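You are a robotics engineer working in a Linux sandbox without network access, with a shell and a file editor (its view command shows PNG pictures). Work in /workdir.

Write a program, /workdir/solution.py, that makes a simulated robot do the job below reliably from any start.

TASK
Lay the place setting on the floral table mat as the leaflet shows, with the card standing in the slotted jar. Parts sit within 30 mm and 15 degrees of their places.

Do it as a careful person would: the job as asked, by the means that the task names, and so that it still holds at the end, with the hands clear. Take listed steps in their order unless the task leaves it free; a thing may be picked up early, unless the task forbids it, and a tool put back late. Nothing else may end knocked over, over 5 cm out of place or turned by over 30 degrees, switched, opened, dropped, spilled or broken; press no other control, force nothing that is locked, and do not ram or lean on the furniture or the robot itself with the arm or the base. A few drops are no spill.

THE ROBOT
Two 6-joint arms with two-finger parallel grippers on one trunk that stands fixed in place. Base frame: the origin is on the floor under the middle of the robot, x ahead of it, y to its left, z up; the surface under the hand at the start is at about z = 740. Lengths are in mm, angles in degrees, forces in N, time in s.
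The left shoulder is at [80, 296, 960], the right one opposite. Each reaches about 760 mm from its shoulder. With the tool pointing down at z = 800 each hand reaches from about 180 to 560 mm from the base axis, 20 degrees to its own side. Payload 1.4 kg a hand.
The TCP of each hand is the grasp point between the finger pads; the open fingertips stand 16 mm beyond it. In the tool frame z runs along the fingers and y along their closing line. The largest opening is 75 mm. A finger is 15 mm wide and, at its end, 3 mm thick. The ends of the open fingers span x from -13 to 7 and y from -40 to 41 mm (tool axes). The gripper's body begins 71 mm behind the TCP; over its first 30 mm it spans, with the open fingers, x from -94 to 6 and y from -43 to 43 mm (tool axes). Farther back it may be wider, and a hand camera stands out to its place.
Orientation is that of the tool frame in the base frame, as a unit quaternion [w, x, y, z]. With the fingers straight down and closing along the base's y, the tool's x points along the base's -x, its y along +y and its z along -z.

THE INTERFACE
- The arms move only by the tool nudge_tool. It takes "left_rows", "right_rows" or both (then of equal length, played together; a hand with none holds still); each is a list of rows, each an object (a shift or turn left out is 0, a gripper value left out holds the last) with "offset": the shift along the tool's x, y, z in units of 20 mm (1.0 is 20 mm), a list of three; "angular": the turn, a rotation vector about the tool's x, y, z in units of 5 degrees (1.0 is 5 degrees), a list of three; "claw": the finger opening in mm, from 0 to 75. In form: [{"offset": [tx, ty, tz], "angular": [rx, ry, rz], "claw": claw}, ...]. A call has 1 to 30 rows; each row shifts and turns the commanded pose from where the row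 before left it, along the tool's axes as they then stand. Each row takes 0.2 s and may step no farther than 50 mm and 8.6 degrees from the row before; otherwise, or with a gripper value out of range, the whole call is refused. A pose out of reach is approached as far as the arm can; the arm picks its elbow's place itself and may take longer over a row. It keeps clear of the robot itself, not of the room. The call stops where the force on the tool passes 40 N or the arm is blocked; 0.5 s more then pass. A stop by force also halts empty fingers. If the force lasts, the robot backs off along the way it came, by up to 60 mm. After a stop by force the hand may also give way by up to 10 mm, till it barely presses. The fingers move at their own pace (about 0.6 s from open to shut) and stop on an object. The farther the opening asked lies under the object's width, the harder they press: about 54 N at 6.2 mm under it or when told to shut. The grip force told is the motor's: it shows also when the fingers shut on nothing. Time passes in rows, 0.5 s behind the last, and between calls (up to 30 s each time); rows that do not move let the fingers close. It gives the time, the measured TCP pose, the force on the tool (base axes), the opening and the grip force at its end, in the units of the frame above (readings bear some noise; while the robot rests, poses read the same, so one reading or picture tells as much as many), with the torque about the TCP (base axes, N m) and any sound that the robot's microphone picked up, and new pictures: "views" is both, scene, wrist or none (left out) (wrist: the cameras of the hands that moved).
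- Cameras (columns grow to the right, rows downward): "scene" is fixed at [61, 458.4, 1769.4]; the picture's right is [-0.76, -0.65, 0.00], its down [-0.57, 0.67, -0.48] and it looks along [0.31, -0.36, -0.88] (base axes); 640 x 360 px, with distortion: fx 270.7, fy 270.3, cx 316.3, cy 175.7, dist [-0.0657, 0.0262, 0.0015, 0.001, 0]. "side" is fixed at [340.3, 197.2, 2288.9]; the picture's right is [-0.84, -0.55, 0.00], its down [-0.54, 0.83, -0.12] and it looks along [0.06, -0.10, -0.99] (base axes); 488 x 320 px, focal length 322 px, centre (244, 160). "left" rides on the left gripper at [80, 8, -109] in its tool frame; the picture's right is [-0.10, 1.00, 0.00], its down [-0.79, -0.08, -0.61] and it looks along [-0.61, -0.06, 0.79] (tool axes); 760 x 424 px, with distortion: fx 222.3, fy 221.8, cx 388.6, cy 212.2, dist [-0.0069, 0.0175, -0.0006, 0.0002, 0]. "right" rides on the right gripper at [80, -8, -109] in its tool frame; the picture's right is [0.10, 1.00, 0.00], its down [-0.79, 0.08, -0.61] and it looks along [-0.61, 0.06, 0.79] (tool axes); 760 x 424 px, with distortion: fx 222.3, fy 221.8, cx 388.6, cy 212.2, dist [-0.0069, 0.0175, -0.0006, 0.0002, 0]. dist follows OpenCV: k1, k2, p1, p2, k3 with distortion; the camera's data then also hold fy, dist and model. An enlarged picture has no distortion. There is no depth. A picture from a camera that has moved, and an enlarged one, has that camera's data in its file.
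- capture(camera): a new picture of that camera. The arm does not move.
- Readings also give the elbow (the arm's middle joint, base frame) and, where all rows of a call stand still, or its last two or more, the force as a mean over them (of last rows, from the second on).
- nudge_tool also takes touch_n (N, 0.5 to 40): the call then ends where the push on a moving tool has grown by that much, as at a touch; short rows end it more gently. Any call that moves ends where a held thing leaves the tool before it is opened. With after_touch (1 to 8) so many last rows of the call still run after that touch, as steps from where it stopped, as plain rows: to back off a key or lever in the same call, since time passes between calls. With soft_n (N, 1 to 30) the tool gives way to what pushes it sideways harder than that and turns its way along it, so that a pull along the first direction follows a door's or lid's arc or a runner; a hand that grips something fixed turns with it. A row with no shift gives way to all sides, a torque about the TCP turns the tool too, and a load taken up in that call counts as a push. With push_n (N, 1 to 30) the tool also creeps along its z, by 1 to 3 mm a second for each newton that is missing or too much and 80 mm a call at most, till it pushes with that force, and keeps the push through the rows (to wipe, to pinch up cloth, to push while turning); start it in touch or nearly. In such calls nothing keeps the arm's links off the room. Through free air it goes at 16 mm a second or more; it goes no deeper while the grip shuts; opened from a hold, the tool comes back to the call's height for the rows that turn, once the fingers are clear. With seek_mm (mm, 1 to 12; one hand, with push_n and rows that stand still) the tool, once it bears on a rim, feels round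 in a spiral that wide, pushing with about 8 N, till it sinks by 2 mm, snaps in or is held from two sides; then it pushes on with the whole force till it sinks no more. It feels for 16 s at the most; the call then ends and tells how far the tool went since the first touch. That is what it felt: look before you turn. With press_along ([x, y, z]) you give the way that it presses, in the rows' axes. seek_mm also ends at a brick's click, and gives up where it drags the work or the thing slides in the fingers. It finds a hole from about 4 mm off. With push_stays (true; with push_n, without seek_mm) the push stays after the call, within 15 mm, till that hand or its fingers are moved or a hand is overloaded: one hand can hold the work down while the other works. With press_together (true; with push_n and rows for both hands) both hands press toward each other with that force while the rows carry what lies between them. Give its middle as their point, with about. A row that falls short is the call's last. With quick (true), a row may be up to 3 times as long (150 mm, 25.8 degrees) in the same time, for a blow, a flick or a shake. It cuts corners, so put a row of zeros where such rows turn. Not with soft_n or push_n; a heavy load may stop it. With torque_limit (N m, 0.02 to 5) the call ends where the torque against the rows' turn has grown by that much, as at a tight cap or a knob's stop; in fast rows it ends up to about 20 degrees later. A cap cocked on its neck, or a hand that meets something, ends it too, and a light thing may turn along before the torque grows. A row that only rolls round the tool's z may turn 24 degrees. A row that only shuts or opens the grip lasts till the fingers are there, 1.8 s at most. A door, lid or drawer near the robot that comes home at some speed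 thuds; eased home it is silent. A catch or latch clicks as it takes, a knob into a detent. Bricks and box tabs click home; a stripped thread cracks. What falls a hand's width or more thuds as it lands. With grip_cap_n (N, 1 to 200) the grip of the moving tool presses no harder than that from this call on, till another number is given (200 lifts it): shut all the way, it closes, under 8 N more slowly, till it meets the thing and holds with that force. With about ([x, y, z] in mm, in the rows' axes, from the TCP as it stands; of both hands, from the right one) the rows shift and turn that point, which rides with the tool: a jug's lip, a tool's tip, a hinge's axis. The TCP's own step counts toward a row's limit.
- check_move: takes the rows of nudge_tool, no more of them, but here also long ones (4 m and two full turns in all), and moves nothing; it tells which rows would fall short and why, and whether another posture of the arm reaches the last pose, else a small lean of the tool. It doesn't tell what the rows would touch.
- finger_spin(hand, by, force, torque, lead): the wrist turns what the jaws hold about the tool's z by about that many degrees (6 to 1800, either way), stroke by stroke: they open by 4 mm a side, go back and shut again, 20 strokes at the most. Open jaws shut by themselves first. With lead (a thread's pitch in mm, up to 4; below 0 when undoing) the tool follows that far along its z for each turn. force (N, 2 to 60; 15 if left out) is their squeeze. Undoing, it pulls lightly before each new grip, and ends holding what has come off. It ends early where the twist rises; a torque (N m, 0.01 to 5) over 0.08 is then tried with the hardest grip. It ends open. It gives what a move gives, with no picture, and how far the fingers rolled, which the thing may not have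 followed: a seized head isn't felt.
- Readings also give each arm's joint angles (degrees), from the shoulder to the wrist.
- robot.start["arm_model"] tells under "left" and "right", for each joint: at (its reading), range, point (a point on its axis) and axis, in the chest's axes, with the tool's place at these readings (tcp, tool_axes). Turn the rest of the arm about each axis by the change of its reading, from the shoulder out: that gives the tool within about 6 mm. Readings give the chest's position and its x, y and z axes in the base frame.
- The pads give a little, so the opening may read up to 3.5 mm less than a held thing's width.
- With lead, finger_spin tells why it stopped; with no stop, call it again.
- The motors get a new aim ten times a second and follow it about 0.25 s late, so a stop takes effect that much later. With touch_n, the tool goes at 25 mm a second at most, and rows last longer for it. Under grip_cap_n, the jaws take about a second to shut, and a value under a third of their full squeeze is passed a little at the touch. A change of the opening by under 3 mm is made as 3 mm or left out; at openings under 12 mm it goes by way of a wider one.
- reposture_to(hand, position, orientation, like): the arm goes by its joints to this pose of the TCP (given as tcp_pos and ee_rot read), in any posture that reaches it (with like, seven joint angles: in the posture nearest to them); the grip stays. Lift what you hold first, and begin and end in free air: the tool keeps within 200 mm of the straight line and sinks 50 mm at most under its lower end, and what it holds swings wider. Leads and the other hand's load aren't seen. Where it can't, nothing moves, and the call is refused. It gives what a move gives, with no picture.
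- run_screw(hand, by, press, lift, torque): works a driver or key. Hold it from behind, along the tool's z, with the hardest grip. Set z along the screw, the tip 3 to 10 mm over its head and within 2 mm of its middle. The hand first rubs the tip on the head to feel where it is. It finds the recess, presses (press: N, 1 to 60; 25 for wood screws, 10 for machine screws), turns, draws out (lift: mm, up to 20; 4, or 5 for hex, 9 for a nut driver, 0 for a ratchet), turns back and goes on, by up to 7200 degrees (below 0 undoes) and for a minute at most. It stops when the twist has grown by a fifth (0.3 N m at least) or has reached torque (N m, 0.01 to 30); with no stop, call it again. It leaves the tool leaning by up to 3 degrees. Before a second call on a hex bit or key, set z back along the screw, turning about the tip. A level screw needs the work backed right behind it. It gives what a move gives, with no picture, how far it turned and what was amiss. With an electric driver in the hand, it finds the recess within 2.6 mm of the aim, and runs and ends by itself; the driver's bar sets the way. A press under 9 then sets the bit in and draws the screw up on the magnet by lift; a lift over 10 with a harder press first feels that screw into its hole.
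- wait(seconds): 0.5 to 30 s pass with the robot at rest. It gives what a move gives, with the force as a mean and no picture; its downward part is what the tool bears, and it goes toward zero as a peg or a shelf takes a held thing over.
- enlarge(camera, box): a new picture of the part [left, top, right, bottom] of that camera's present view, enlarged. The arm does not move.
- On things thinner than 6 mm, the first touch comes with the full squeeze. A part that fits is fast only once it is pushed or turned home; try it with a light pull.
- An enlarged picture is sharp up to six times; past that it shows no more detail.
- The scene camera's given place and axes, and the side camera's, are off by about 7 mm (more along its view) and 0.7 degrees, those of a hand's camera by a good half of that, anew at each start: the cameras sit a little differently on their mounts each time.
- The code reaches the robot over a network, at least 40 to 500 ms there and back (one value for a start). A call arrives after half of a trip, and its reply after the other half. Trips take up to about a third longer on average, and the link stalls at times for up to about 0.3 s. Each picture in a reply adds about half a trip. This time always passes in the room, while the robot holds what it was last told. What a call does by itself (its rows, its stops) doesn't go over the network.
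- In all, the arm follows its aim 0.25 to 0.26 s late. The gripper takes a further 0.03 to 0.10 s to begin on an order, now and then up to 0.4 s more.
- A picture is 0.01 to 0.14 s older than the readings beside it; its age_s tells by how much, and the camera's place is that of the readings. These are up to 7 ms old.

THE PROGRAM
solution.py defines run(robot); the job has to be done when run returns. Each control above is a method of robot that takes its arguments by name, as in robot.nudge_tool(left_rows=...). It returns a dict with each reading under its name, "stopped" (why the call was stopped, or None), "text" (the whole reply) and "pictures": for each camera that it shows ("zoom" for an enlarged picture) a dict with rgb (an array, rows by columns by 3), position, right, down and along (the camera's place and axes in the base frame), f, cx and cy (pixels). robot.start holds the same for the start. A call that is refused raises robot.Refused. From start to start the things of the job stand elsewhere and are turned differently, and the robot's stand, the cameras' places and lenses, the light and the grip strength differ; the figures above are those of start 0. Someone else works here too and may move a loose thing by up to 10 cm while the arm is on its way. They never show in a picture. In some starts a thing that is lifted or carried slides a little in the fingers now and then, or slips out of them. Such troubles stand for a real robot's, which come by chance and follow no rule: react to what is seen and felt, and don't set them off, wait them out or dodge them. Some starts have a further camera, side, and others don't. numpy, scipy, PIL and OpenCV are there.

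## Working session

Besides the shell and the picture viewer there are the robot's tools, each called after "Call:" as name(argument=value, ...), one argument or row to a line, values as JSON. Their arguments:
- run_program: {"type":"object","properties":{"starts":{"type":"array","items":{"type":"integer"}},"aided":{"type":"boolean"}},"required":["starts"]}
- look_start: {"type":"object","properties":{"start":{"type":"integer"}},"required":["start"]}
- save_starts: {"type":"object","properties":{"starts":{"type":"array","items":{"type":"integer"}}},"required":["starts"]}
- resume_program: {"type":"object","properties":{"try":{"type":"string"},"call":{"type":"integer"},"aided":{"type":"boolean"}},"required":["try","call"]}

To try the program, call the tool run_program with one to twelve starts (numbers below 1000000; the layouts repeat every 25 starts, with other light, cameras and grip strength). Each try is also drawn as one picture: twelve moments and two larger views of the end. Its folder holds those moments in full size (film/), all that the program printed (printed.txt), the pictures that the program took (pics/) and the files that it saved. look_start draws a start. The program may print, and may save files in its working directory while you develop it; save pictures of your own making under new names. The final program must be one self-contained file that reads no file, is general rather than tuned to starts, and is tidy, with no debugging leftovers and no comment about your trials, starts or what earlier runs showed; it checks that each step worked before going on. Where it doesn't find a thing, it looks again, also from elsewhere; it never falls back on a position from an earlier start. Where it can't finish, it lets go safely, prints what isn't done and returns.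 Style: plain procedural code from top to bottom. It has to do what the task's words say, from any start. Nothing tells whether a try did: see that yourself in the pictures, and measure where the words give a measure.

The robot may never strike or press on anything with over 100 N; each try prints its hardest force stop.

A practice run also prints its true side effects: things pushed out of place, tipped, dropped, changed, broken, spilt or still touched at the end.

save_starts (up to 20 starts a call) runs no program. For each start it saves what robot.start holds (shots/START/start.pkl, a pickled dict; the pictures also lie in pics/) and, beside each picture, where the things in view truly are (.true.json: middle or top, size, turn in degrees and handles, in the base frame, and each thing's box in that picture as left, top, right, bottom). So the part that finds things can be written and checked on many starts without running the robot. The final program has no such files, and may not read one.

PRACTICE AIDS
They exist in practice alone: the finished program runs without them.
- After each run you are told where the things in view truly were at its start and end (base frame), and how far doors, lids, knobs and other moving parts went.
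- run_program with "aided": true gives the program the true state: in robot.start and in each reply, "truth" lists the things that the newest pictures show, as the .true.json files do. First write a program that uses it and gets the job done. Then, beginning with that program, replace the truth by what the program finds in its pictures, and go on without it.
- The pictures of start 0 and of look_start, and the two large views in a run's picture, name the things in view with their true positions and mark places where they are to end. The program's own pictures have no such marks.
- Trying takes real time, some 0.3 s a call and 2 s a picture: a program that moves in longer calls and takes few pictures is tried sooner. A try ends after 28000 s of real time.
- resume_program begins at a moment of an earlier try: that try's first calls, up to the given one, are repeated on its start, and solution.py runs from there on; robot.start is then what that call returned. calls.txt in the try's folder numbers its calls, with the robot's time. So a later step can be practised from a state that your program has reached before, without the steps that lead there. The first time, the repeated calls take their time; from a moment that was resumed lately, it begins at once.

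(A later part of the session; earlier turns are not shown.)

```bash
cd /workdir && cat src/50_see.py src/55_find.py
```

```text
# ---------------------------------------------------------------- finding things in pictures

KINDS = ("yellow", "gold", "blue", "green", "pale", "edge", "dark")
# The headings, and the heights above the table, at which a thing is searched for.
TURNS = {"mat": range(-15, 16, 3), "leaflet": range(-15, 16, 3), "rest": range(-90, 90, 6), "jar": range(-90, 90, 15),
         "card": range(-90, 90, 8), "fork": range(0, 360, 5), "spoon": range(0, 360, 5)}
HEIGHTS = {"big plate": (30, 3), "small plate": (30, 5), "fork": (2, 16), "spoon": (2, 16), "card": (7,)}


def ramp(value, low, high):
    return np.clip((value - low) / (high - low), 0, 1)


def tints(rgb):
    """Red against green and green against blue."""
    return -np.diff(np.log(rgb + 8), axis=-1)


def learn_wood(views):
    """The tint of the bare table in these views, against which all colours are judged."""
    points = apply(S.things["table"], grid(np.arange(-200, 460, 15), np.arange(-600, 601, 15), [0]))
    seen = []
    for view in views:
        pixels = project(view, points)
        seen.append(tints(sample(view.rgb, pixels[None])[0, in_mask(view.free, pixels)]))
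    seen = np.vstack(seen)
    return np.median(seen[seen.sum(1) > np.percentile(seen.sum(1), 80) - 0.2], axis=0)


def kind_maps(view):
    """For each pixel, how much it is of each of the KINDS, from 0 to 1."""
    if not hasattr(view, "maps"):
        per_mm = view.lens["f"] / max(1.15 * (view.pose[2, 3] - TABLE - 15), 100)
        blur = max(0.6 * per_mm, 0.7)
        rgb = cv2.GaussianBlur(view.rgb, (0, 0), blur)
        red, warm = np.moveaxis(tints(rgb) - S.wood[view.hand], -1, 0)
        yellow = np.minimum(warm - 1.3 * red, 1.5 * warm)
        blue, green = ramp(-warm, 0.48, 0.6), ramp(np.minimum(-red - 0.1, warm - 1.3 * red - 0.1), 0.1, 0.22)
        level = np.log(rgb + 20)
        slope = np.sqrt(sum(cv2.Sobel(level, -1, *axis) ** 2 for axis in ((1, 0), (0, 1))).max(-1)) / 8 * blur
        size = 2 * int(4 * per_mm + 1) + 1
        valley = cv2.morphologyEx(level[..., 0], cv2.MORPH_BLACKHAT, np.ones((size, size)))
        pale = ramp(-red - warm, 0.15, 0.4) * (1 - blue) * (1 - green)
        view.maps = np.stack([ramp(yellow, 0.06, 0.16), ramp(yellow, 0.26, 0.4), blue, green, pale,
                              slope ** 2 / (slope ** 2 + 0.035 ** 2), ramp(valley, 0.15, 0.7)], -1).astype(np.float32)
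    return view.maps


def rings(*radii_and_heights):
    return np.vstack([ring(radius, height, 24) @ turn(2, 7 * radius)[:3, :3] for radius, height in radii_and_heights])


def pattern(*zones):
    """Points of a thing with the kind of pixel that is expected there (weight over 0) or not expected (under 0)."""
    points = np.vstack([points for _, _, points in zones])
    kinds = np.concatenate([[KINDS.index(kind)] * len(points) for kind, _, points in zones])
    weights = np.concatenate([[weight / len(points)] * len(points) for _, weight, points in zones])
    return SimpleNamespace(points=points, kinds=kinds, weights=weights / weights[weights > 0].sum())


def cutlery_pattern(head_x, head_half_width):
    x, y = np.random.default_rng(0).uniform((-104, -27), (104, 27), (1500, 2)).T
    half = np.interp(x, (-101, -100, 9, 12, *head_x), (-9, 6.5, 6.5, 2.5, *head_half_width))
    points, beyond, head = np.c_[x, y, np.full(len(x), 6.5)], np.abs(y) - half, x > 30
    return pattern(("yellow", 1, points[(beyond < 0) & ~head]), ("yellow", -1, points[(beyond > 0) & (beyond < 7) & ~head]),
                   ("yellow", 0.6, points[(beyond < 0) & (beyond > -6) & head]), ("gold", 0.2, points[(beyond < 0) & head]),
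                   ("yellow", -0.8, points[(beyond > 0) & (beyond < 7) & head]))


def card_frame(margin):
    """Points round the card's outline, in its plane."""
    return np.vstack([grid([0], (-40 - margin, 40 + margin), np.arange(15, 55, 4)), grid([0], np.arange(-38, 39, 4), [55 + margin])])


PATTERNS = {
    "mat": pattern(("pale", 1, np.vstack([mat_border(MAT_HALF - inset)[0][::2] for inset in (3, 16)])),
                   ("pale", -1, np.vstack([mat_border(MAT_HALF + outset)[0][::2] for outset in (3, 10)]))),
    "leaflet": pattern(
        ("pale", 1, grid([0], np.arange(-200, 201, 20), (4, 10, 30)) @ turn(1, -LEAFLET_LEAN)[:3, :3]),
        ("pale", 1, grid([0], (-206, -198, 198, 206), np.arange(10, 200, 20)) @ turn(1, -LEAFLET_LEAN)[:3, :3]),
        ("pale", -1, grid((-4, -10, -18), np.arange(-200, 201, 20), [0])),
        ("pale", -1, grid([0], (-222, -214, 214, 222), np.arange(0, 100, 10)) @ turn(1, -LEAFLET_LEAN)[:3, :3])),
    "big plate": pattern(("blue", 1, rings((108, 11), (110, 12), (113, 13), (126, 17), (128, 18), (129, 18.5))),
                         ("blue", -1, rings((95, 6), (103, 9), (105, 10), (132, 20), (134, 20), (140, 20)))),
    "small plate": pattern(("pale", 1, rings((90, 14), (98, 18), (102, 19), (103, 20))),
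                           ("pale", -1, rings((106, 20), (108, 20), (112, 20))),
                           ("edge", 1, rings((80, 10), (90, 14), (96, 17), (101, 19), (103, 20), (104, 20))),
                           ("edge", -0.7, rings((108, 20), (110, 20), (114, 20)))),
    "bowl": pattern(("pale", 1, rings((30, 67), (55, 67), (62, 67), (64, 67))), ("pale", -0.7, rings((68, 67), (70, 67), (75, 67))),
                    ("edge", 1, rings((65.5, 67), (66, 67), (66.5, 67))), ("edge", -1.3, rings((45, 67), (56, 67), (60, 67), (62, 67)))),
    "glass": pattern(("green", 1, rings((15, 100), (26, 100), (29, 100), (10, 60), (20, 20))),
                     ("green", -1, rings((32, 100), (34, 100), (39, 100))),
                     ("edge", 0.5, rings((30, 100), (31, 100))), ("edge", -0.5, rings((24, 100), (36, 100)))),
    "rest": pattern(("blue", 1, grid(np.arange(-47, 48, 15.6), (-82, -70, 70, 82), [18])),
                    ("blue", 1, grid((-47, -38, 0, 38, 47), np.arange(-60, 61, 20), [8])),
                    ("blue", -1, grid(np.arange(-45, 46, 15), (-96, -89, 89, 96), [12])),
                    ("blue", -1, grid((-61, -54, 54, 61), np.arange(-75, 76, 25), [8]))),
    "jar": pattern(("pale", 1, rings((8, 43), (14, 43), (19, 33))), ("pale", -0.6, rings((28, 28), (33, 28))),
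                   ("edge", 1, rings((15.3, 43), (18, 38), (21, 31))), ("edge", -0.7, rings((31, 28), (35, 28))),
                   ("edge", -0.7, grid((-10, -8, -6, 6, 8, 10), (-6, -3, 0, 3, 6), [43])),
                   ("dark", 1, grid((-0.6, 0, 0.6), np.arange(-14, 15, 2), [41]))),
    "card": pattern(("pale", 1, np.vstack([card_frame(-1.5), card_frame(-4), card_frame(-9), card_frame(-18)])),
                    ("pale", -0.7, np.vstack([card_frame(1.5), card_frame(4), card_frame(9)])),
                    ("pale", -0.6, grid((-18, -10, 10, 18), np.arange(-48, 49, 12), [13])),
                    ("edge", 0.6, np.vstack([card_frame(0), card_frame(-5)])),
                    ("edge", -0.6, np.vstack([card_frame(6), card_frame(10)]))),
    "spoon": cutlery_pattern((32, 35, 41, 51, 64, 77, 87, 93, 96, 97), (2.5, 8.5, 14, 18.3, 20, 18.3, 14, 8.5, 0, -9)),
    "fork": cutlery_pattern((29, 38, 50, 73, 96, 97), (2.5, 8, 13, 11.5, 10, -9)),
}


def trust(view, points, names):
    """How much a view tells about each point: nothing if it is hidden, more if it is large and seen from above."""
    rays = view.pose[:3, 3] - points
    distance = norm(rays, axis=-1)
    seen = in_mask(view.free, project(view, points))
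    seen[seen] = ~hidden(view.pose[:3, 3], points[seen], names)
    return seen * np.minimum(view.lens["f"] / distance, 2) * np.clip(rays[..., 2] / distance, 0, 0.85) ** 3


def kinds_at(view, points, kinds):
    maps = kind_maps(view)
    u, v = np.moveaxis(np.rint(project(view, points)).astype(int), -1, 0)
    return maps[np.clip(v, 0, len(maps) - 1), np.clip(u, 0, maps.shape[1] - 1), kinds]


def screens(name):
    """The things that may hide a thing."""
    return all_but(name, "rest", "walls", "unseen", *CUTLERY, *SUPPORTS, *STANDS.get(name, ()))


def fit(name, pose, views, reach, rounds=12, in_depth=False):
    """The pose near the given one at which a thing's pattern fits the views best, its score and the share seen."""
    shape = PATTERNS[name]
    shares = np.array([trust(view, apply(pose, shape.points), screens(name)) for view in views])
    shares /= np.maximum(shares.sum(0), 0.1)
    used = [(view, share * shape.weights) for view, share in zip(views, shares) if share.mean() > 0.03]
    seen = (np.abs(shape.weights) @ sum(shares)) / np.abs(shape.weights).sum()
    spread = reach * np.array([1, 1, 1.7 * in_depth, (name in TURNS) * 60 / bounds(name)[1][:2].max(), 1.3 * in_depth])
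    middle, scatter = np.zeros(5), np.eye(5)
    random = np.random.default_rng(0)
    for _ in range(rounds):
        tried = np.vstack([middle, random.multivariate_normal(middle, scatter, 120)])
        x, y, z, yaw, pitch = (tried * spread).T
        poses = shift(x, y, z) @ pose @ turn(2, yaw) @ turn(1, pitch)
        scores = sum((kinds_at(view, apply(poses, shape.points), shape.kinds) @ weights for view, weights in used), np.zeros(121))
        best = tried[np.argsort(0.004 * (tried ** 2).sum(1) - scores)[:20]]
        middle, scatter = best.mean(0), 0.35 * scatter + 0.65 * np.cov(best.T)
    return SimpleNamespace(pose=poses[0], score=scores[0] / max(seen, 0.6), seen=seen)


def guesses(name, views, centre, reach, heights):
    """The most promising poses of a thing on the table within reach of a centre."""
    step = 4.0
    shape = PATTERNS[name]
    low, high = (apply(S.things["table"], [bounds("table")[side]])[0, :2] for side in (0, 1))
    xs, ys = (np.arange(max(c - reach, a + 20), min(c + reach, b - 20), step) for c, a, b in zip(centre, low, high))
    pad = int(norm(shape.points[:, :2], axis=1).max() / step) + 2
    wide = [axis[0] + step * np.arange(-pad, len(axis) + pad) for axis in (xs, ys)]
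    coarse = grid(wide[0][::4], wide[1][::4], [TABLE + heights[0] + shape.points[:, 2].mean()])
    shares = [trust(view, coarse, screens(name)).reshape(len(wide[0][::4]), -1) for view in views]
    total = np.maximum(sum(shares), 0.1)
    used = [(view, np.kron(share / total, np.ones((4, 4)))[:len(wide[0]), :len(wide[1])])
            for view, share in zip(views, shares) if share.any()]
    blind = 0.5 * (1 - sum((share for _, share in used), np.zeros((len(wide[0]), len(wide[1]))))).astype(np.float32)
    layers, found = {}, []
    kept = np.random.default_rng(0).choice(len(shape.points), 150, p=np.abs(shape.weights) / np.abs(shape.weights).sum())
    for height in heights:
        for yaw in TURNS.get(name, [0]):
            score = np.zeros((len(xs), len(ys)), np.float32)
            for (x, y, z), kind, weight in zip(apply(turn(2, yaw), shape.points[kept]), shape.kinds[kept], shape.weights[kept]):
                z = TABLE + 6 * round((height + z) / 6)
                if z not in layers:
                    points = grid(*wide, [z]).reshape(len(wide[0]), -1, 3)
                    layers[z] = np.zeros((len(KINDS),) + points.shape[:2], np.float32)
                    for view, share in used:
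                        layers[z][:, share > 0] += kinds_at(view, points[share > 0], slice(None)).T * share[share > 0]
                i, j = pad + round(x / step), pad + round(y / step)
                window = np.s_[i:i + len(xs), j:j + len(ys)]
                score += layers[z][kind][window] if weight > 0 else -layers[z][kind][window] - blind[window]
            for i, j in np.argwhere((score == cv2.dilate(score, np.ones((11, 11)))) & (score > max(0.7 * score.max(), 0))):
                found.append((score[i, j], xs[i], ys[j], TABLE + height, yaw))
    best = []
    for _, x, y, z, yaw in sorted(found, reverse=True):
        if len(best) < 5 and all(np.hypot(x - a, y - b) > 25 or abs(wrap(yaw - c)) > 25 for a, b, _, c in best):
            best.append((x, y, z, yaw))
    return [standing(*spot) for spot in best]


def put_on_support(name, pose):
    """The pose with the height of what the thing stands on there."""
    height = ground(pose[:3, 3]) if name != "mat" else MAT_TOP
    for stand, rise in STANDS.get(name, {}).items():
        if stand in S.things and apart(pose, S.things[stand]) < bounds(stand)[1][0]:
            height = max(height, S.things[stand][2, 3] + rise)
    return standing(*pose[:2, 3], height, yaw_of(pose))


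def lowered(pose):
    """A piece of cutlery as low as its measured pose allows, so that the fingers rather reach too deep than too short."""
    end, head = apply(pose, [(-95, 0, 0), (65, 0, 0)])
    for point in (end, head):
        point[2] = max(point[2] - 4, ground(point)) if point[2] > ground(point) + 7 else ground(point)
    pitch = np.degrees(np.arcsin(np.clip((end[2] - head[2]) / 160, -0.6, 0.6)))
    return standing(*pose[:2, 3], end[2] + (head[2] - end[2]) * 95 / 160, yaw_of(pose)) @ turn(1, pitch)


def search(name, views, centre, reach):
    """The fits of a thing within reach of a centre, the best first."""
    poses = guesses(name, views, centre, reach, HEIGHTS.get(name, (4,)))
    poses = [pose if name in CUTLERY or name == "card" or pose[2, 3] > TABLE + 20 else put_on_support(name, pose) for pose in poses]
    if name in S.things and norm(S.things[name][:2, 3] - centre) < reach:
        poses.append(S.things[name])
    fits = sorted((fit(name, pose, views, 4, 6, name in CUTLERY) for pose in poses), key=lambda found: -found.score)
    distinct = [found for i, found in enumerate(fits) if all(apart(found.pose, other.pose) > 20 for other in fits[:i])]
    return [fit(name, found.pose, views, 2, 10, name in CUTLERY) for found in distinct[:2] if found.score > 0.15]


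# ---------------------------------------------------------------- keeping track of things

LIKELY, SURE = 0.3, 0.42


def hand_for(pose):
    """The hand that looks at a place."""
    return S.working if S.working and abs(pose[1, 3]) < 130 else HANDS[int(pose[1, 3] < 0)]


def believe(name, pose):
    """Note where a thing is, and with it the stand that it must be on."""
    S.things[name] = lowered(pose) if name in CUTLERY else pose
    if name in PLATES and pose[2, 3] > TABLE + 20:
        S.things[name.replace("plate", "riser")] = shift(0, 0, -30) @ pose
    if name == "card" and pose[2, 3] < TABLE + 20:
        S.things["block"] = shift(0, 0, -7) @ pose


def confirm(name):
    """Look closely at a thing where it is believed to be, and put the belief right. False if it is not there."""
    for _ in range(2):
        believed, views, fits = S.things[name], [], []
        for _ in range(4):
            view = look_at(hand_for(believed), name, views)
            views += [view] if view else []
            fits = search(name, views, believed[:2, 3], 50) if len(views) >= 2 else []
            if len(views) >= 2 and (not fits or fits[0].seen > 0.7):
                break
        if not fits or fits[0].score < SURE:
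            return False
        believe(name, fits[0].pose)
        if apart(believed, fits[0].pose) < 25:
            break
    return True


def pick_out(name, views, centre, reach, closely):
    """Search the views for a thing and note where it is. False if it is not in them."""
    before = S.things.pop(name, None)
    for found in search(name, views, centre, reach):
        believe(name, found.pose)
        if found.score > LIKELY and (not closely or confirm(name)):
            return True
    S.things.pop(name, None)
    if before is not None:
        S.things[name] = before
    return False


def find_anywhere(name, views, closely):
    """Search the whole table for a thing, with new views from elsewhere for as long as it does not show."""
    for _ in range(3):
        if views and pick_out(name, views, S.things["table"][:2, 3], 900, closely):
            return
        views = [view for hand in HANDS for view in sweep(hand, table_points(hand), 4)]
    raise Unfinished(f"the {name} is not to be found")


def locate(name):
    """Make sure where a thing is now: where it was, near there, or anywhere."""
    if not confirm(name):
        believed = S.things[name]
        views = sweep(hand_for(believed), believed[:3, 3] + grid(*[np.arange(-180, 181, 60)] * 2, [0]), 3)
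        if not pick_out(name, views, believed[:2, 3], 200, True):
            find_anywhere(name, [], True)


def glance(name, pose, reach):
    """Fit a thing near a pose in new pictures of those cameras that see it from where they are; None if none does."""
    points = apply(pose, PATTERNS[name].points[::5])
    views = [take_view(hand, outline(name, pose, 25)) for hand in HANDS
             if sight(hand, true_camera(hand, read_joints(hand))[None], points).mean() > 0.15]
    found = fit(name, pose, views, reach) if views else None
    return found if found and found.seen > 0.3 else None


def survey():
    """Find everything on the table."""
    views = []
    for hand in HANDS[::-1]:
        views += sweep(hand, table_points(hand), 5)
        S.wood[hand] = learn_wood([view for view in views if view.hand == hand])
    for name in ("leaflet", *PLATES, "bowl", "glass", "rest", "jar", "card"):
        find_anywhere(name, views, False)
    del S.things["unseen"]
    for name in CUTLERY:
        find_anywhere(name, views, True)
```

```bash
cd /workdir && cat src/60_plan.py src/70_handle.py src/85_start.py src/90_task.py
```

```text
# ---------------------------------------------------------------- choosing grasps and moves

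# For each part: its width where it is held, the opening to come and go with, and the openings that tell it is held.
WIDTHS = {"big plate": 4, "small plate": 4, "bowl": 4, "fork": 13, "spoon": 13, "glass": 62, "jar": 46, "card": 1}
OPENINGS = {"big plate": 24, "small plate": 24, "bowl": 26, "fork": 30, "spoon": 30, "glass": 75, "jar": 70, "card": 26}
HELD_WIDTHS = {"big plate": (1.5, 10), "small plate": (1.5, 10), "bowl": (1.5, 11), "fork": (7, 17), "spoon": (7, 17),
               "glass": (52, 67), "jar": (36, 52), "card": (-1, 4)}
PLATE_TIP = {"big plate": 2.5, "small plate": 4.0}
LIFT = 25.0


def grasps(name):
    """Tool poses in a part's frame as the fingers come to it and as they then hold it, and a cost for each."""
    around, sides, zero = np.arange(0, 360, 10), (0, 180), [0]
    # Columns: azimuth, grip point (x, y, z), lean, tilt about the closing line, flip, twist and lean forced on the part.
    if name in PLATES:
        inner, edge = np.array(PROFILES[name][0][-2:])
        radius, height = edge + 10 * (inner - edge) / norm(inner - edge)
        lean = -np.degrees(np.arctan2(*(edge - inner)))
        rows = grid(around, zero, [radius], [height], [lean], np.arange(-40, 41, 10), sides, zero, zero)
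    elif name == "bowl":
        rows = grid(around, zero, [62], [58], [-17], np.arange(-45, 46, 15), sides, zero, zero)
    elif name in ("glass", "jar"):
        rows = grid(around, zero, zero, [78] if name == "glass" else (25, 32), zero, np.arange(-70, 71, 10), zero, zero, zero)
    elif name in CUTLERY:
        rows = grid(sides, (-82, -58, -34, -10), zero, [6.5], (-24, -12, 0, 12, 24), np.arange(-52.5, 53, 10.5), zero,
                    (-30, -15, 0, 15, 30), zero)
        rows[:, 1] *= np.cos(np.radians(rows[:, 0]))
    else:
        rows = grid((-90, 90), (-28, -14, 0, 14, 28), zero, [52], zero, np.arange(-60, 61, 15), zero, (-15, 0, 15),
                    np.arange(-40, 41, 10))
    azimuth, x, y, z, lean, tilt, flip, twist, skew = rows.T
    point = turn(2, azimuth) @ shift(x, y, z)
    fingers = turn(0, lean) @ turn(1, 180 + tilt) @ turn(2, flip)
    cost = np.abs(tilt) / (3 if name in PLATES else 8) + np.hypot(twist, skew) + 25 * (np.hypot(twist, skew) > 0)
    if name in CUTLERY:
        tips = np.vstack([finger_points(13, side)[[0, 1, 17, 18]] for side in (-1, 1)])
        lowest = apply(point @ fingers, tips)[..., 2].min(-1)
        fingers = fingers @ shift(0, 0, (0.5 - lowest) / fingers[:, 2, 2])
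        cost += np.abs(lean) / 2 + np.abs(np.abs(x) - 10) / 8
    elif name == "jar":
        cost += z - 25
    elif name == "card":
        cost += np.abs(x) / 5
    return SimpleNamespace(come=point @ turn(2, twist) @ turn(0, skew) @ fingers, hold=point @ fingers, cost=cost)


def back_off(name):
    return 28 if name in PLATES else 45


def opening_for(name, pose):
    """The opening with which to come to a part at this pose or leave it; small where a plate's rim is low."""
    return 13 if name in PLATES and pose[2, 3] < TABLE + 20 else OPENINGS[name]


def overhang(name):
    """How far a part has to be drawn out from under the robot's platform before it can be lifted."""
    points = apply(S.things[name], surface_points(name))
    under = np.abs(points[:, 1]) < bounds("trunk")[1][1] + 15
    return np.max(PLATFORM_FRONT + 12 - points[under, 0], initial=0)


def stance_cost(hand, name, tools, draw_out=0):
    """How awkward it is to take or leave a part with the tool at these poses; infinite where it cannot be done."""
    cost = np.full(tools.shape[:-2], np.inf)
    error = S.error[hand]
    near = joint_margin(solve_joints(inv(foot(hand, error)) @ tools) - error[:6]) > 0
    tools = tools[near]
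    joints = joints_for(hand, np.stack([tools, tools @ shift(0, 0, -back_off(name)), shift(draw_out, 0, LIFT) @ tools], 1))
    margin = joint_margin(joints).min(-1)
    room = np.full(len(joints), -1.0)
    width, opening = WIDTHS[name], OPENINGS[name]
    beneath = [other for other in (*SUPPORTS, *STANDS.get(name, ())) if other in S.things]
    for batch in np.array_split(np.flatnonzero(margin > 0), 1 + len(joints) // 1000):
        batch = batch[clearance(hand, joints[batch, 0], width, beneath) > -2.5]
        room[batch] = clearance(hand, joints[batch], opening, all_but(name, *beneath)).min(-1)
    cost[near] = np.where(room > 1, np.maximum(14 - margin, 0) + 1.5 * np.maximum(16 - room, 0), np.inf)
    return cost


def set_down_tools(name, places, holds):
    """Tool poses for setting a part down. A plate is tipped on its far edge to keep the hand off what is below."""
    tools = places[:, None] @ holds
    if name in PLATES:
        foot_radius = PROFILES[name][0][1][0]
        azimuth = np.degrees(np.arctan2(holds[:, 1, 3], holds[:, 0, 3]))
        edge = turn(2, azimuth) @ shift(-foot_radius, 0, 0)
        tools = places[:, None] @ (edge @ turn(1, -PLATE_TIP[name]) @ inv(edge) @ holds)
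    return tools


def place_of(name):
    return S.things["mat"] @ shift(*PLACES[name])


def final_poses(name):
    """The poses in which to lay a part, and a cost for each."""
    place = place_of(name)
    if name == "card":
        jar = S.things["jar"]
        return (jar @ standing(0, 0, STANDS["card"]["jar"], 180 * (abs(yaw_of(jar)) > 90)))[None], np.zeros(1)
    if name == "small plate":
        place = shift(*np.clip((S.things["big plate"] - place)[:2, 3], -10, 10), 0) @ place
    yaws = np.array((-4, 0, 4) if name in CUTLERY else (0, 180) if name == "jar" else range(0, 360, 10))
    offsets = np.vstack([np.zeros(3), ring(5 if name == "small plate" else 12, 0, 4)])
    poses = place @ shift(*offsets.T)[:, None] @ turn(2, yaws)
    cost = norm(offsets, axis=1)[:, None] + np.abs(yaws) * (name in CUTLERY)
    return poses.reshape(-1, 4, 4), cost.ravel()


def in_the_way(name, pose, names, gap):
    """Which of the named things lie within the gap of the part's outline at this pose, seen from above."""
    outline = cv2.convexHull(apply(pose, surface_points(name))[:, :2].astype(np.float32))
    return [other for other in names
            if max(cv2.pointPolygonTest(outline, tuple(point), True)
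                   for point in apply(S.things[other], surface_points(other))[:, :2]) > -gap]


def spare_poses(name):
    """Free poses on the mat or the table where a part can wait, clear of the places that are still to be filled."""
    mat = S.things["mat"]
    spots = grid(np.arange(-170, 331, 50), np.arange(-450, 451, 50), np.arange(0, 360, 30))
    poses = mat @ standing(spots[:, 0], spots[:, 1], 0, spots[:, 2])
    points = apply(poses, surface_points(name))
    on_mat = (np.abs(apply(inv(mat), points)[..., :2]) - MAT_HALF).max(-1)
    poses[on_mat.min(-1) > 0, 2, 3] = TABLE
    free = (on_mat.max(-1) < -5) | (on_mat.min(-1) > 8)
    free &= (np.abs(apply(inv(S.things["table"]), points)[..., :2] - (130, 0)) < (320, 590)).all((-1, -2))
    free &= room_distance(points, all_but(name, *SUPPORTS)).min(-1) > 18
    free &= norm(points - apply(S.things[name], surface_points(name)), axis=-1).max(-1) > 45
    for other in list(PLACES)[:list(PLACES).index(name) + 1]:
        local = apply(inv(place_of(other)), points)
        free &= distance_to(other, local).min(-1) > (25 if other != name else -FAR)
    return poses[free]


def carry_ends(move):
    """Joint angles with the part lifted from where it was and held over where it goes."""
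    lifted = shift(move.draw_out, 0, 0) @ move.take @ inv(move.hold) @ shift(0, 0, LIFT) @ move.hold
    return joints_for(move.hand, np.array([lifted, shift(0, 0, LIFT) @ move.leave]))


def can_carry(move):
    pose = S.things.pop(move.name)
    S.load = SimpleNamespace(hand=move.hand, name=move.name, pose=inv(move.hold))
    way = find_way(move.hand, *carry_ends(move), WIDTHS[move.name])
    S.load, S.things[move.name] = None, pose
    return way is not None


def plan_move(name, goals, goal_cost, steps=3):
    """The first move of the cheapest chain of moves that takes a part to one of the goals, or None."""
    options = grasps(name)
    takes = S.things[name] @ options.come
    draw_out = overhang(name)
    take_cost = {hand: stance_cost(hand, name, takes, draw_out) + options.cost for hand in HANDS}
    straight = np.isclose(options.come, options.hold).all((-1, -2))
    best = None
    for step in range(steps):
        candidates = []
        for hand in HANDS:
            usable = np.flatnonzero(np.isfinite(take_cost[hand]))
            leaves = set_down_tools(name, goals, options.hold[usable])
            cost = take_cost[hand][usable] + goal_cost[:, None] + stance_cost(hand, name, leaves)
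            goal, grasp = np.nonzero(np.isfinite(cost))
            swing = joints_for(hand, leaves[goal, grasp]) - joints_for(hand, takes[usable[grasp]])
            for total, j, i in zip(cost[goal, grasp] + norm(swing, axis=1) / 25, goal, grasp):
                candidates.append(SimpleNamespace(name=name, hand=hand, cost=total, goal=goals[j], leave=leaves[j, i],
                                                  take=takes[usable[i]], come=options.come[usable[i]],
                                                  hold=options.hold[usable[i]], last=step == 0, draw_out=draw_out))
        candidates.sort(key=lambda move: move.cost)
        for move in candidates[:6] + candidates[6:150:6]:
            if (best is None or move.cost < best.cost) and can_carry(move):
                best = move
        if step == steps - 1 or (best is not None and best.cost < 35 * (step + 1)):
            break
        spares, holds = spare_poses(name), options.hold[straight]
        onward = np.full(len(spares), np.inf)
        for hand in HANDS:
            rest = (goal_cost[:, None] + stance_cost(hand, name, goals[:, None] @ holds)).min(0) + options.cost[straight]
            usable = np.argsort(rest)[:min(60, np.isfinite(rest).sum())]
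            there = stance_cost(hand, name, spares[:, None] @ holds[usable]) + rest[usable]
            onward = np.minimum(onward, there.min(1, initial=np.inf))
        kept = np.argsort(onward)[:min(250, np.isfinite(onward).sum())]
        goals, goal_cost = spares[kept], onward[kept] + 20
        if not len(kept):
            break
    return best


# ---------------------------------------------------------------- taking and setting down

def holding(move):
    low, high = HELD_WIDTHS[move.name]
    return low < opening_now(move.hand) < high


def come_to(move):
    """Bring the open hand to just before the part and correct its aim. False if the part is not where it was."""
    hand, name = move.hand, move.name
    if not travel(hand, joints_for(hand, move.take @ shift(0, 0, -back_off(name))), opening_for(name, S.things[name])):
        return False
    settle(hand)
    found = glance(name, S.things[name], 4)
    if found is None:
        return True
    if found.score < LIKELY or apart(found.pose, S.things[name]) > 15:
        first_doubt = name not in S.doubted or apart(S.doubted[name], S.things[name]) > 10
        S.doubted[name] = S.things[name]
        return not first_doubt
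    if name not in PLATES:
        move.take = found.pose @ move.come
        glide(hand, move.take @ shift(0, 0, -back_off(name)), trim=S.trim[hand])
    return True


def take(move):
    """Close the fingers on the part and lift it. False, with the hand open and drawn back, if they do not hold it."""
    hand, name = move.hand, move.name
    reached = glide(hand, move.take, 8, trim=S.trim[hand]) and norm(aim_miss(hand)[:3]) < 10
    if reached:
        set_fingers(hand, 0)
    if not (reached and holding(move)):
        draw_back(hand, name, move.take)
        return False
    del S.things[name]
    S.load = SimpleNamespace(hand=hand, name=name, pose=inv(move.hold))
    if MASS[name] > 0.1:
        stay(hand, 4)
    if move.draw_out:
        glide(hand, shift(0, 0, 3) @ move.take, 3)
        glide(hand, shift(move.draw_out, 0, 3) @ move.take, 5)
    follow(hand, joints_for(hand, between(true_tool(hand, S.aim[hand]), true_tool(hand, carry_ends(move)[0]), 5)))
    return True


def draw_back(hand, name, tool):
    set_fingers(hand, opening_for(name, S.things[name]))
    glide(hand, tool @ shift(0, 0, -back_off(name)), 6)


def let_go(hand):
    """Open the hand where it is and draw it back; the part is believed to be on what lies below."""
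    name, tool = S.load.name, tool_now(hand)
    S.things[name] = put_on_support(name, tool @ S.load.pose)
    S.load = None
    stay(hand, 4)
    draw_back(hand, name, true_tool(hand, S.aim[hand]))


def carry(move):
    """Bring the held part over its goal. False if that does not work."""
    for _ in range(3):
        if not holding(move):
            return False
        if travel(move.hand, carry_ends(move)[1]):
            return holding(move)
        follow(move.hand, paced(joint_line(S.aim[move.hand], raised(move.hand, S.aim[move.hand], 20))))
    return False


def set_down(move):
    hand = move.hand
    settle(hand)
    glance(move.name, tool_now(hand) @ S.load.pose, 6)
    glide(hand, move.leave, 4, trim=S.trim[hand])


def slot_card(move):
    """Line the card up with the jar's slot by sight and lower it in. False if it does not sink."""
    hand = move.hand
    for sideways in (0, 1.5, -1.5, 3, -3):
        for _ in range(3):
            glide(hand, shift(0, 0, 19) @ move.leave, 4, trim=S.trim[hand])
            settle(hand, 0.7, 6)
            views = [take_view(hand, outline("jar", S.things["jar"], 10))]
            found = fit("jar", S.things["jar"], views, 2)
            if found.score < LIKELY:
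                return False
            S.things["jar"] = found.pose
            move.leave = final_poses("card")[0][0] @ shift(sideways, 0, 0) @ move.hold
            if abs((inv(tool_now(hand)) @ move.leave)[1, 3]) < 0.8:
                break
        glide(hand, move.leave, 2, trim=S.trim[hand])
        if (tool_now(hand) - move.leave)[2, 3] < 5:
            return True
    glide(hand, shift(0, 0, LIFT) @ move.leave, 4)
    return False


def put_back(move):
    """Return the held part to where it was taken."""
    if travel(move.hand, carry_ends(move)[0]):
        glide(move.hand, shift(move.draw_out, 0, 3) @ move.take, 4)
        glide(move.hand, move.take, 4)


def carry_out(move):
    """Make one move. The hand ends empty, and the part is believed to be where the hand left or lost it."""
    if not come_to(move) or not take(move):
        return
    arrived = carry(move)
    if arrived and move.name == "card":
        arrived = slot_card(move)
    elif arrived:
        set_down(move)
    if not arrived and holding(move):
        put_back(move)
    let_go(move.hand)


def wake(robot):
    S.robot, S.reading, S.working, S.load = robot, robot.start, None, None
    S.random, S.wood, S.doubted = np.random.default_rng(0), {}, {}
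    S.error = {hand: ERROR_MEAN.copy() for hand in HANDS}
    S.aim = {hand: read_joints(hand) for hand in HANDS}
    S.command, S.trim, S.slack = dict(S.aim), dict.fromkeys(HANDS, 0.0), dict.fromkeys(HANDS, np.zeros(6))
    S.lens = {hand: robot.start["pictures"][hand] for hand in HANDS}
    S.mount = {hand: inv(foot(hand) @ chain(S.aim[hand])[-1]) @ given_pose(S.lens[hand]) for hand in HANDS}
    S.library = {hand: posture_library(hand) for hand in HANDS}
    S.things = {"trunk": np.eye(4), "mat": shift(390, 0, MAT_TOP), "unseen": shift(350, 0, TABLE)}
    for hand in HANDS:
        park(hand)


def calibrate_arms():
    views = [view for hand in HANDS for view in calibrate(hand)]
    for softness in (30, 6, 2):
        fit_arms(views, softness)
    S.things["table"] = S.things["walls"] = S.things["unseen"] = shift(0, 0, TABLE - MAT_TOP) @ S.things["mat"]
    return views


# ---------------------------------------------------------------- the job

def is_laid(name):
    pose, place = S.things[name], place_of(name)
    turned = wrap(yaw_of(pose) - yaw_of(place), 360 if name in CUTLERY else 180) if name in TURNS else 0
    return apart(pose, place) < 21 and abs(turned) < 9 and abs((pose - place)[2, 3]) < 8


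def set_aside(name, poses):
    """Move a part that is in the way to one of these poses."""
    move = plan_move(name, poses, apart(poses, S.things[name]) / 30, 1) if len(poses) else None
    if move is None:
        raise Unfinished(f"the {name} is in the way and cannot be moved")
    carry_out(move)
    locate(name)


def lay(name):
    """Bring a part to its place, in as many moves as it takes."""
    steps = 3
    for _ in range(9):
        locate(name)
        if is_laid(name):
            return
        waiting = [other for other in PLACES if other != name and not is_laid(other)]
        blocking = in_the_way(name, place_of(name), waiting, 8) if name != "card" else []
        if blocking:
            locate(blocking[0])
            set_aside(blocking[0], spare_poses(blocking[0]))
            continue
        move = plan_move(name, *final_poses(name), steps)
        if move is None:
            raise Unfinished(f"the arms find no way to move the {name}")
        carry_out(move)
        steps = 3 if move.last else max(steps - 1, 2)
    raise Unfinished(f"the {name} does not come to lie in its place")
```

```bash
cd /workdir && cat tools/devhook.py tools/main_full.py build.sh; ls runs/018_start0; tail -5 runs/018_start0/printed.txt; tail -5 runs/018_start0/calls.txt | cut -c1-300; tail -5 runs/018_start5/printed.txt
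```

```text
# ================================================================ development harness
import pickle, time, traceback
np.set_printoptions(suppress=True, linewidth=200, precision=1)
_LOG = open("log.txt", "w")
def log(*a): print(*a, file=_LOG, flush=True)
TRUE_NAMES = {"blue-rimmed plate": "big plate", "small lattice plate": "small plate", "blue floral bowl": "bowl", "bamboo fork": "fork",
    "bamboo spoon": "spoon", "green glass": "glass", "slotted jar": "jar", "green-edged card": "card", "floral table mat": "mat",
    "card block": "block", "cutlery rest": "rest", "place setting leaflet": "leaflet"}
TRUTH = {}
VIEWS = []
def note_truth(r):
    for t in r.get("truth", []) or []:
        n = TRUE_NAMES.get(t["name"]) or (("big riser" if t["size"][0] > 120 else "small riser") if t["name"] == "plate riser" else t["name"])
        TRUTH[n] = t
def truth_pose(n, t=None):
    t = t or TRUTH[n]; c = t["centre"]
    if n == "mat": return standing(c[0], c[1], MAT_TOP, t["yaw"] + 90)
    P = standing(c[0], c[1], c[2] - t["size"][2] / 2, t["yaw"] + 90)
    if n == "leaflet": P = P @ shift(-96.5, 0, 0)
    if n in ("fork", "spoon") and t["tilt"]:
        P = standing(c[0], c[1], c[2], t["yaw"] + 90) @ turn(1, -t["tilt"]) @ shift(0, 0, -6.5)
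    return P
def gauge(): return S.things["mat"] @ inv(truth_pose("mat"))
def truth_here(n): return gauge() @ truth_pose(n)
class Spy:
    def __init__(s, robot): s.r = robot; s.start = robot.start; s.Refused = robot.Refused; s.n = 0; note_truth(robot.start)
    def __getattr__(s, name):
        def call(**k):
            r = getattr(s.r, name)(**k); s.n += 1; note_truth(r)
            if name == "nudge_tool":
                h = "left" if "left_rows" in k else "right"
                extra = [l for l in r["text"].split("\n") if not l.startswith(("clock", "left_", "right_", "chest", "left joints", "right joints"))]
                old = S.reading; S.reading = r; q = read_joints(h); S.reading = old
                T = true_tool(h, q); miss = T[:3, 3] - true_tool(h, S.aim[h])[:3, 3]
                log(f"#{s.n} t{r['clock']:.0f} {h[0]} n{len(k[h + '_rows'])}", T[:3, 3], "miss", miss, "q", q.round(0), "F", r[h + "_force"], "op", r[h + "_opening"], r[h + "_grip_force"],
                    {a: b for a, b in k.items() if "rows" not in a} or "", r["stopped"] or "", extra or "")
            elif name != "check_move": log(f"#{s.n} {name}", k)
            return r
        return call
_take_view = take_view
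def take_view(*a, **k):
    v = _take_view(*a, **k); v.call = S.robot.n
    VIEWS.append(dict(view=v, truth=dict(TRUTH), things=dict(S.things), call=S.robot.n, tag=getattr(S, "tag", None)))
    return v
def dump():
    out = []
    for d in VIEWS:
        v = d["view"]
        lens = {k: x for k, x in v.lens.items() if k != "rgb"}
        out.append(dict(d, view=dict(hand=v.hand, lens=lens, joints=v.joints, pose=true_camera(v.hand, v.joints), shape=v.free.shape, free=np.packbits(v.free))))
    pickle.dump(dict(views=out, error=S.error, mount=S.mount, things=S.things, truth=TRUTH, wood=S.wood, gauge=getattr(S, 'gauge', None)), open("views.pkl", "wb"))

def start_key(robot):
    p = robot.start["pictures"]["left"]
    return f"{p['f']:.1f}_{p['cx']:.1f}_{p['cy']:.1f}_{robot.start['left_tcp_pos'][0]:.0f}_{robot.start['right_tcp_pos'][1]:.0f}"
def dev_start(robot, cached=True):
    spy = Spy(robot); wake(spy); key = start_key(robot)
    if cached and key in CACHE:
        c = CACHE[key]; S.error = {h: np.array(c[h]) for h in HANDS}; S.things["mat"] = np.array(c["mat"])
        S.things["table"] = S.things["walls"] = S.things["unseen"] = shift(0, 0, TABLE - MAT_TOP) @ S.things["mat"]
    else:
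        t = time.process_time(); views = calibrate_arms()
        log("calibration", time.process_time() - t, [np.median(np.abs(line_misses(v.pose, S.things["mat"], *v.line))).round(2).item() for v in views])
        for h in HANDS: log(h, S.error[h].round(2))
        import json; json.dump({key: dict(left=S.error["left"].tolist(), right=S.error["right"].tolist(), mat=S.things["mat"].tolist())}, open("calib.json", "w"))
    S.gauge = S.things["mat"] @ inv(truth_pose("mat")); log("gauge", to_vector(S.gauge))
    VIEWS.clear()
def gauge(): return S.gauge
def things_from_truth():
    S.things.pop("unseen", None)
    for n in TRUTH:
        if n != "mat": S.things[n] = truth_here(n)
    m = S.things["mat"]
    if "leaflet" not in S.things: S.things["leaflet"] = m @ shift(230, 0, -5)
    for p, r in (("big plate", "big riser"), ("small plate", "small riser")): S.things.setdefault(r, shift(0, 0, -30) @ S.things[p])
    S.things.setdefault("block", shift(0, 0, -7) @ S.things["card"])
def peek(name, cam="side", note=""):
    TRUTH.pop(name, None) if name != "mat" else None
    for c in (cam, "scene", S.working):
        try: S.robot.capture(camera=c)
        except Exception as e: continue
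        if name in TRUTH: break
    t = TRUTH.get(name)
    log("   PEEK", note, name, t and (t["centre"], "yaw", t["yaw"], "tilt", t["tilt"], t["foot_top_z"]))
def describe(m):
    q = joints_for(m.hand, np.array([m.take, m.leave]))
    mis = to_vector(inv(m.hold) @ m.come)[3:]
    return f"{m.name:11s} {m.hand[0]} c{m.cost:4.0f} {'last' if m.last else 'via ' + str(to_vector(m.goal)[[0,1,5]].round())} q{q[0].round().astype(int)}->{q[1].round().astype(int)} mis{norm(mis):.0f} at{m.hold[:3,3].round()}"
def guarded(main):
    def run(robot):
        try: main(robot)
        except Exception: log(traceback.format_exc()); print(traceback.format_exc()[-600:])
        dump()
    return run

def versus(name, pose):
    if name not in TRUTH or not hasattr(S, "gauge"): return to_vector(pose)[[0, 1, 2, 5]]
    T = truth_here(name); d = (pose - T)[:3, 3]
    return f"{to_vector(pose)[[0, 1, 2, 5]].round().astype(int)} err{d.round().astype(int)}" + (f" yaw{wrap(yaw_of(pose) - yaw_of(T), 360 if name in CUTLERY else 180):.0f}" if name in TURNS else "") + (f" tilt{TRUTH[name]['tilt']}" if TRUTH[name]["tilt"] else "")
def watch():
    g = globals()
    def wrap_(fname, after, tag=None):
        f = g[fname]
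        def w(*a, **k):
            old = getattr(S, "tag", None)
            if tag: S.tag = tag(*a)
            t = time.process_time()
            try: r = f(*a, **k)
            finally: S.tag = old
            text = after(r, *a)
            if text is not None: log(f"{fname} @{S.robot.n}", text, f"({time.process_time() - t:.0f}s)")
            return r
        g[fname] = w
    wrap_("sweep", lambda r, *a: None, lambda *a: "sweep")
    wrap_("look_at", lambda r, *a: None if r else "NO VIEW", lambda h, n, e: n)
    wrap_("search", lambda r, n, v, *a: f"{n} v{len(v)} " + (f"{r[0].score:.2f} seen{r[0].seen:.1f} {versus(n, r[0].pose)} next{[round(float(f.score), 2) for f in r[1:]]}" if r else "NONE"))
    wrap_("glance", lambda r, n, p, *a: f"{n} " + (f"{r.score:.2f} seen{r.seen:.1f} moved{(r.pose - p)[:2, 3].round()} {versus(n, r.pose)}" if r else "none"), lambda n, *a: "glance " + n)
    wrap_("plan_move", lambda r, n, *a: describe(r) + f" out{r.draw_out:.0f}" if r else n + " NONE")
    for f in ("come_to", "carry"): wrap_(f, lambda r, *a: None if r else "FAILED")
    wrap_("take", lambda r, m: f"{m.name} {r} width {opening_now(m.hand)}")
    wrap_("slot_card", lambda r, m: r, lambda m: "slot")
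    wrap_("lay", lambda r, n: f"{n} DONE off {to_vector(inv(place_of(n)) @ S.things[n])[[0, 1, 2, 5]].round()}")
@guarded
def run(robot):
    dev_start(robot); watch()
    survey()
    for name in PLACES:
        try: lay(name)
        except Unfinished as e: log("UNFINISHED", e); print(e)
    S.tag = "final"
    for h in HANDS: _s = sweep(h, apply(S.things["mat"], grid(np.arange(-150, 151, 50), np.arange(-200, 201, 50), [20])), 2)
    for h in HANDS: park(h)
    log("cpu", time.process_time())
#!/bin/bash
# build.sh [dev main]: join the sources into solution.py, optionally with the development harness
cd /workdir
cat src/*.py > solution.py
if [ -n "$1" ]; then
python3 - >> solution.py <<'PY'
import glob, json, os
c = {}
for f in sorted(glob.glob('runs/*/calib.json'), key=os.path.getmtime): c.update(json.load(open(f)))
print("CACHE =", c)
PY
cat tools/devhook.py "$@" >> solution.py; fi
python3 -c "import ast;ast.parse(open('solution.py').read())"
calls.txt
film
film.png
log.txt
pics
printed.txt
solution.py
the arms find no way to move the spoon
251 628.5 s enlarge
252 636.9 s nudge_tool
253 645.0 s nudge_tool
254 649.8 s nudge_tool
255 653.0 s nudge_tool
the spoon does not come to lie in its place
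```

```bash
cd /workdir && tail -8 runs/018_start0/log.txt | cut -c1-250; echo; tail -8 runs/018_start5/log.txt | cut -c1-250; ls -la --time-style=full-iso runs/018_start*/log.txt runs/018_start*/solution.py; cat /sys/fs/cgroup/memory.events /sys/fs/cgroup/memory.max /sys/fs/cgroup/memory.peak 2>&1; dmesg 2>&1 | tail -5; tail -1 runs/018_start17/log.txt; tail -1 runs/018_start23/log.txt; ls runs/018_start0/pics | wc -l; ls runs/018_start17/pics | wc -l; ls runs/018_start5/pics | wc -l
```

```text
#250 t628 l n4 [560.1 301.9 855.8] miss [-0.3  2.4  1.9] q [-8. 63. 40. 80. -9. 85.] F [-5.7, 0.5, -0.2] op 69.8 0.1   
#251 enlarge {'camera': 'left', 'box': [293, 140, 549, 283]}
search @251 card v2 0.51 seen1.0 [583 247 747   2] err[0 0 0] yaw0 next[] (1s)
plan_move @251 card        l c  28 last q[  4  75  37  70  30 -89]->[ -12   47   86   42   30 -103] mis0 at[ -0. -28.  52.] out0 (1s)
#252 t637 l n25 [581.5 241.5 834.7] miss [-2.  -0.1 -3.3] q [  7.  76.  27.  81.  29. -86.] F [-4.6, -0.6, 0.7] op 25.9 0.1   
#253 t645 l n2 [585.3 240.6 840. ] miss [ 1.8 -1.   2. ] q [  7.  76.  25.  82.  30. -86.] F [-3.8, -1.2, 0.4] op 25.9 0.1   
#254 t650 l n2 [585.  242.8 839.1] miss [1.5 1.2 1.1] q [  7.  76.  25.  82.  30. -86.] F [3.5, 0.8, 0.0] op 25.9 0.1   
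#255 t653 l n2 [583.6 241.3 838.6] miss [ 0.1 -0.3  0.7] q [  7.  74.  29.  80.  30. -86.] F [2.4, 0.5, -0.5] op 25.9 0.0   

#351 capture {'camera': 'right'}
#352 t901 r n10 [ 348.2 -197.5  884. ] miss [-2.4 -0.3 -1.3] q [ 42.  26. 109.  56.  32. -39.] F [2.6, 1.4, -1.2] op 74.9 0.0   ['stops so far: 1']
#353 capture {'camera': 'right'}
#354 t908 r n30 [ 530.  -390.8  949.9] miss [-31.5   4.8  59.5] q [-29.  50.  55.  77. -40.  87.] F [-2.2, 0.0, -1.0] op 74.9 0.1   ['stops so far: 1']
#355 t909 r n2 [ 560.  -397.6  890.1] miss [-1.5 -2.  -0.4] q [-28.  60.  50.  70. -40.  89.] F [-4.1, 3.7, 0.1] op 74.9 0.0   ['stops so far: 1']
#356 capture {'camera': 'right'}
#357 t914 r n19 [ 301.9 -519.9  907.6] miss [ 0.1 -1.5  0.2] q [-27.  31.  91.  69.  23. -38.] F [1.3, -0.2, -1.1] op 74.9 0.1   ['stops so far: 1']
#358 capture {'camera': 'right'}
-rw-r--r-- 1 agent agent 33649 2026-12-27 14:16:30.453928001 +0000 runs/018_start0/log.txt
-rw-r--r-- 1 agent agent 94559 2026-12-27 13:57:54.942019055 +0000 runs/018_start0/solution.py
-rw-r--r-- 1 agent agent 55116 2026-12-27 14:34:14.697964679 +0000 runs/018_start17/log.txt
-rw-r--r-- 1 agent agent 94559 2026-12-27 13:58:00.207570030 +0000 runs/018_start17/solution.py
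-rw-r--r-- 1 agent agent 81484 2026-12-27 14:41:03.841978780 +0000 runs/018_start23/log.txt
-rw-r--r-- 1 agent agent 94559 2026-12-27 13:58:00.802609561 +0000 runs/018_start23/solution.py
-rw-r--r-- 1 agent agent 50338 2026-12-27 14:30:15.821956447 +0000 runs/018_start5/log.txt
-rw-r--r-- 1 agent agent 94559 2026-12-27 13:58:00.940067134 +0000 runs/018_start5/solution.py
cat: /sys/fs/cgroup/memory.events: No such file or directory
cat: /sys/fs/cgroup/memory.max: No such file or directory
cat: /sys/fs/cgroup/memory.peak: No such file or directory
bash: line 96: dmesg: command not found
cpu 358.091137863
cpu 521.610654156
138
238
212
```

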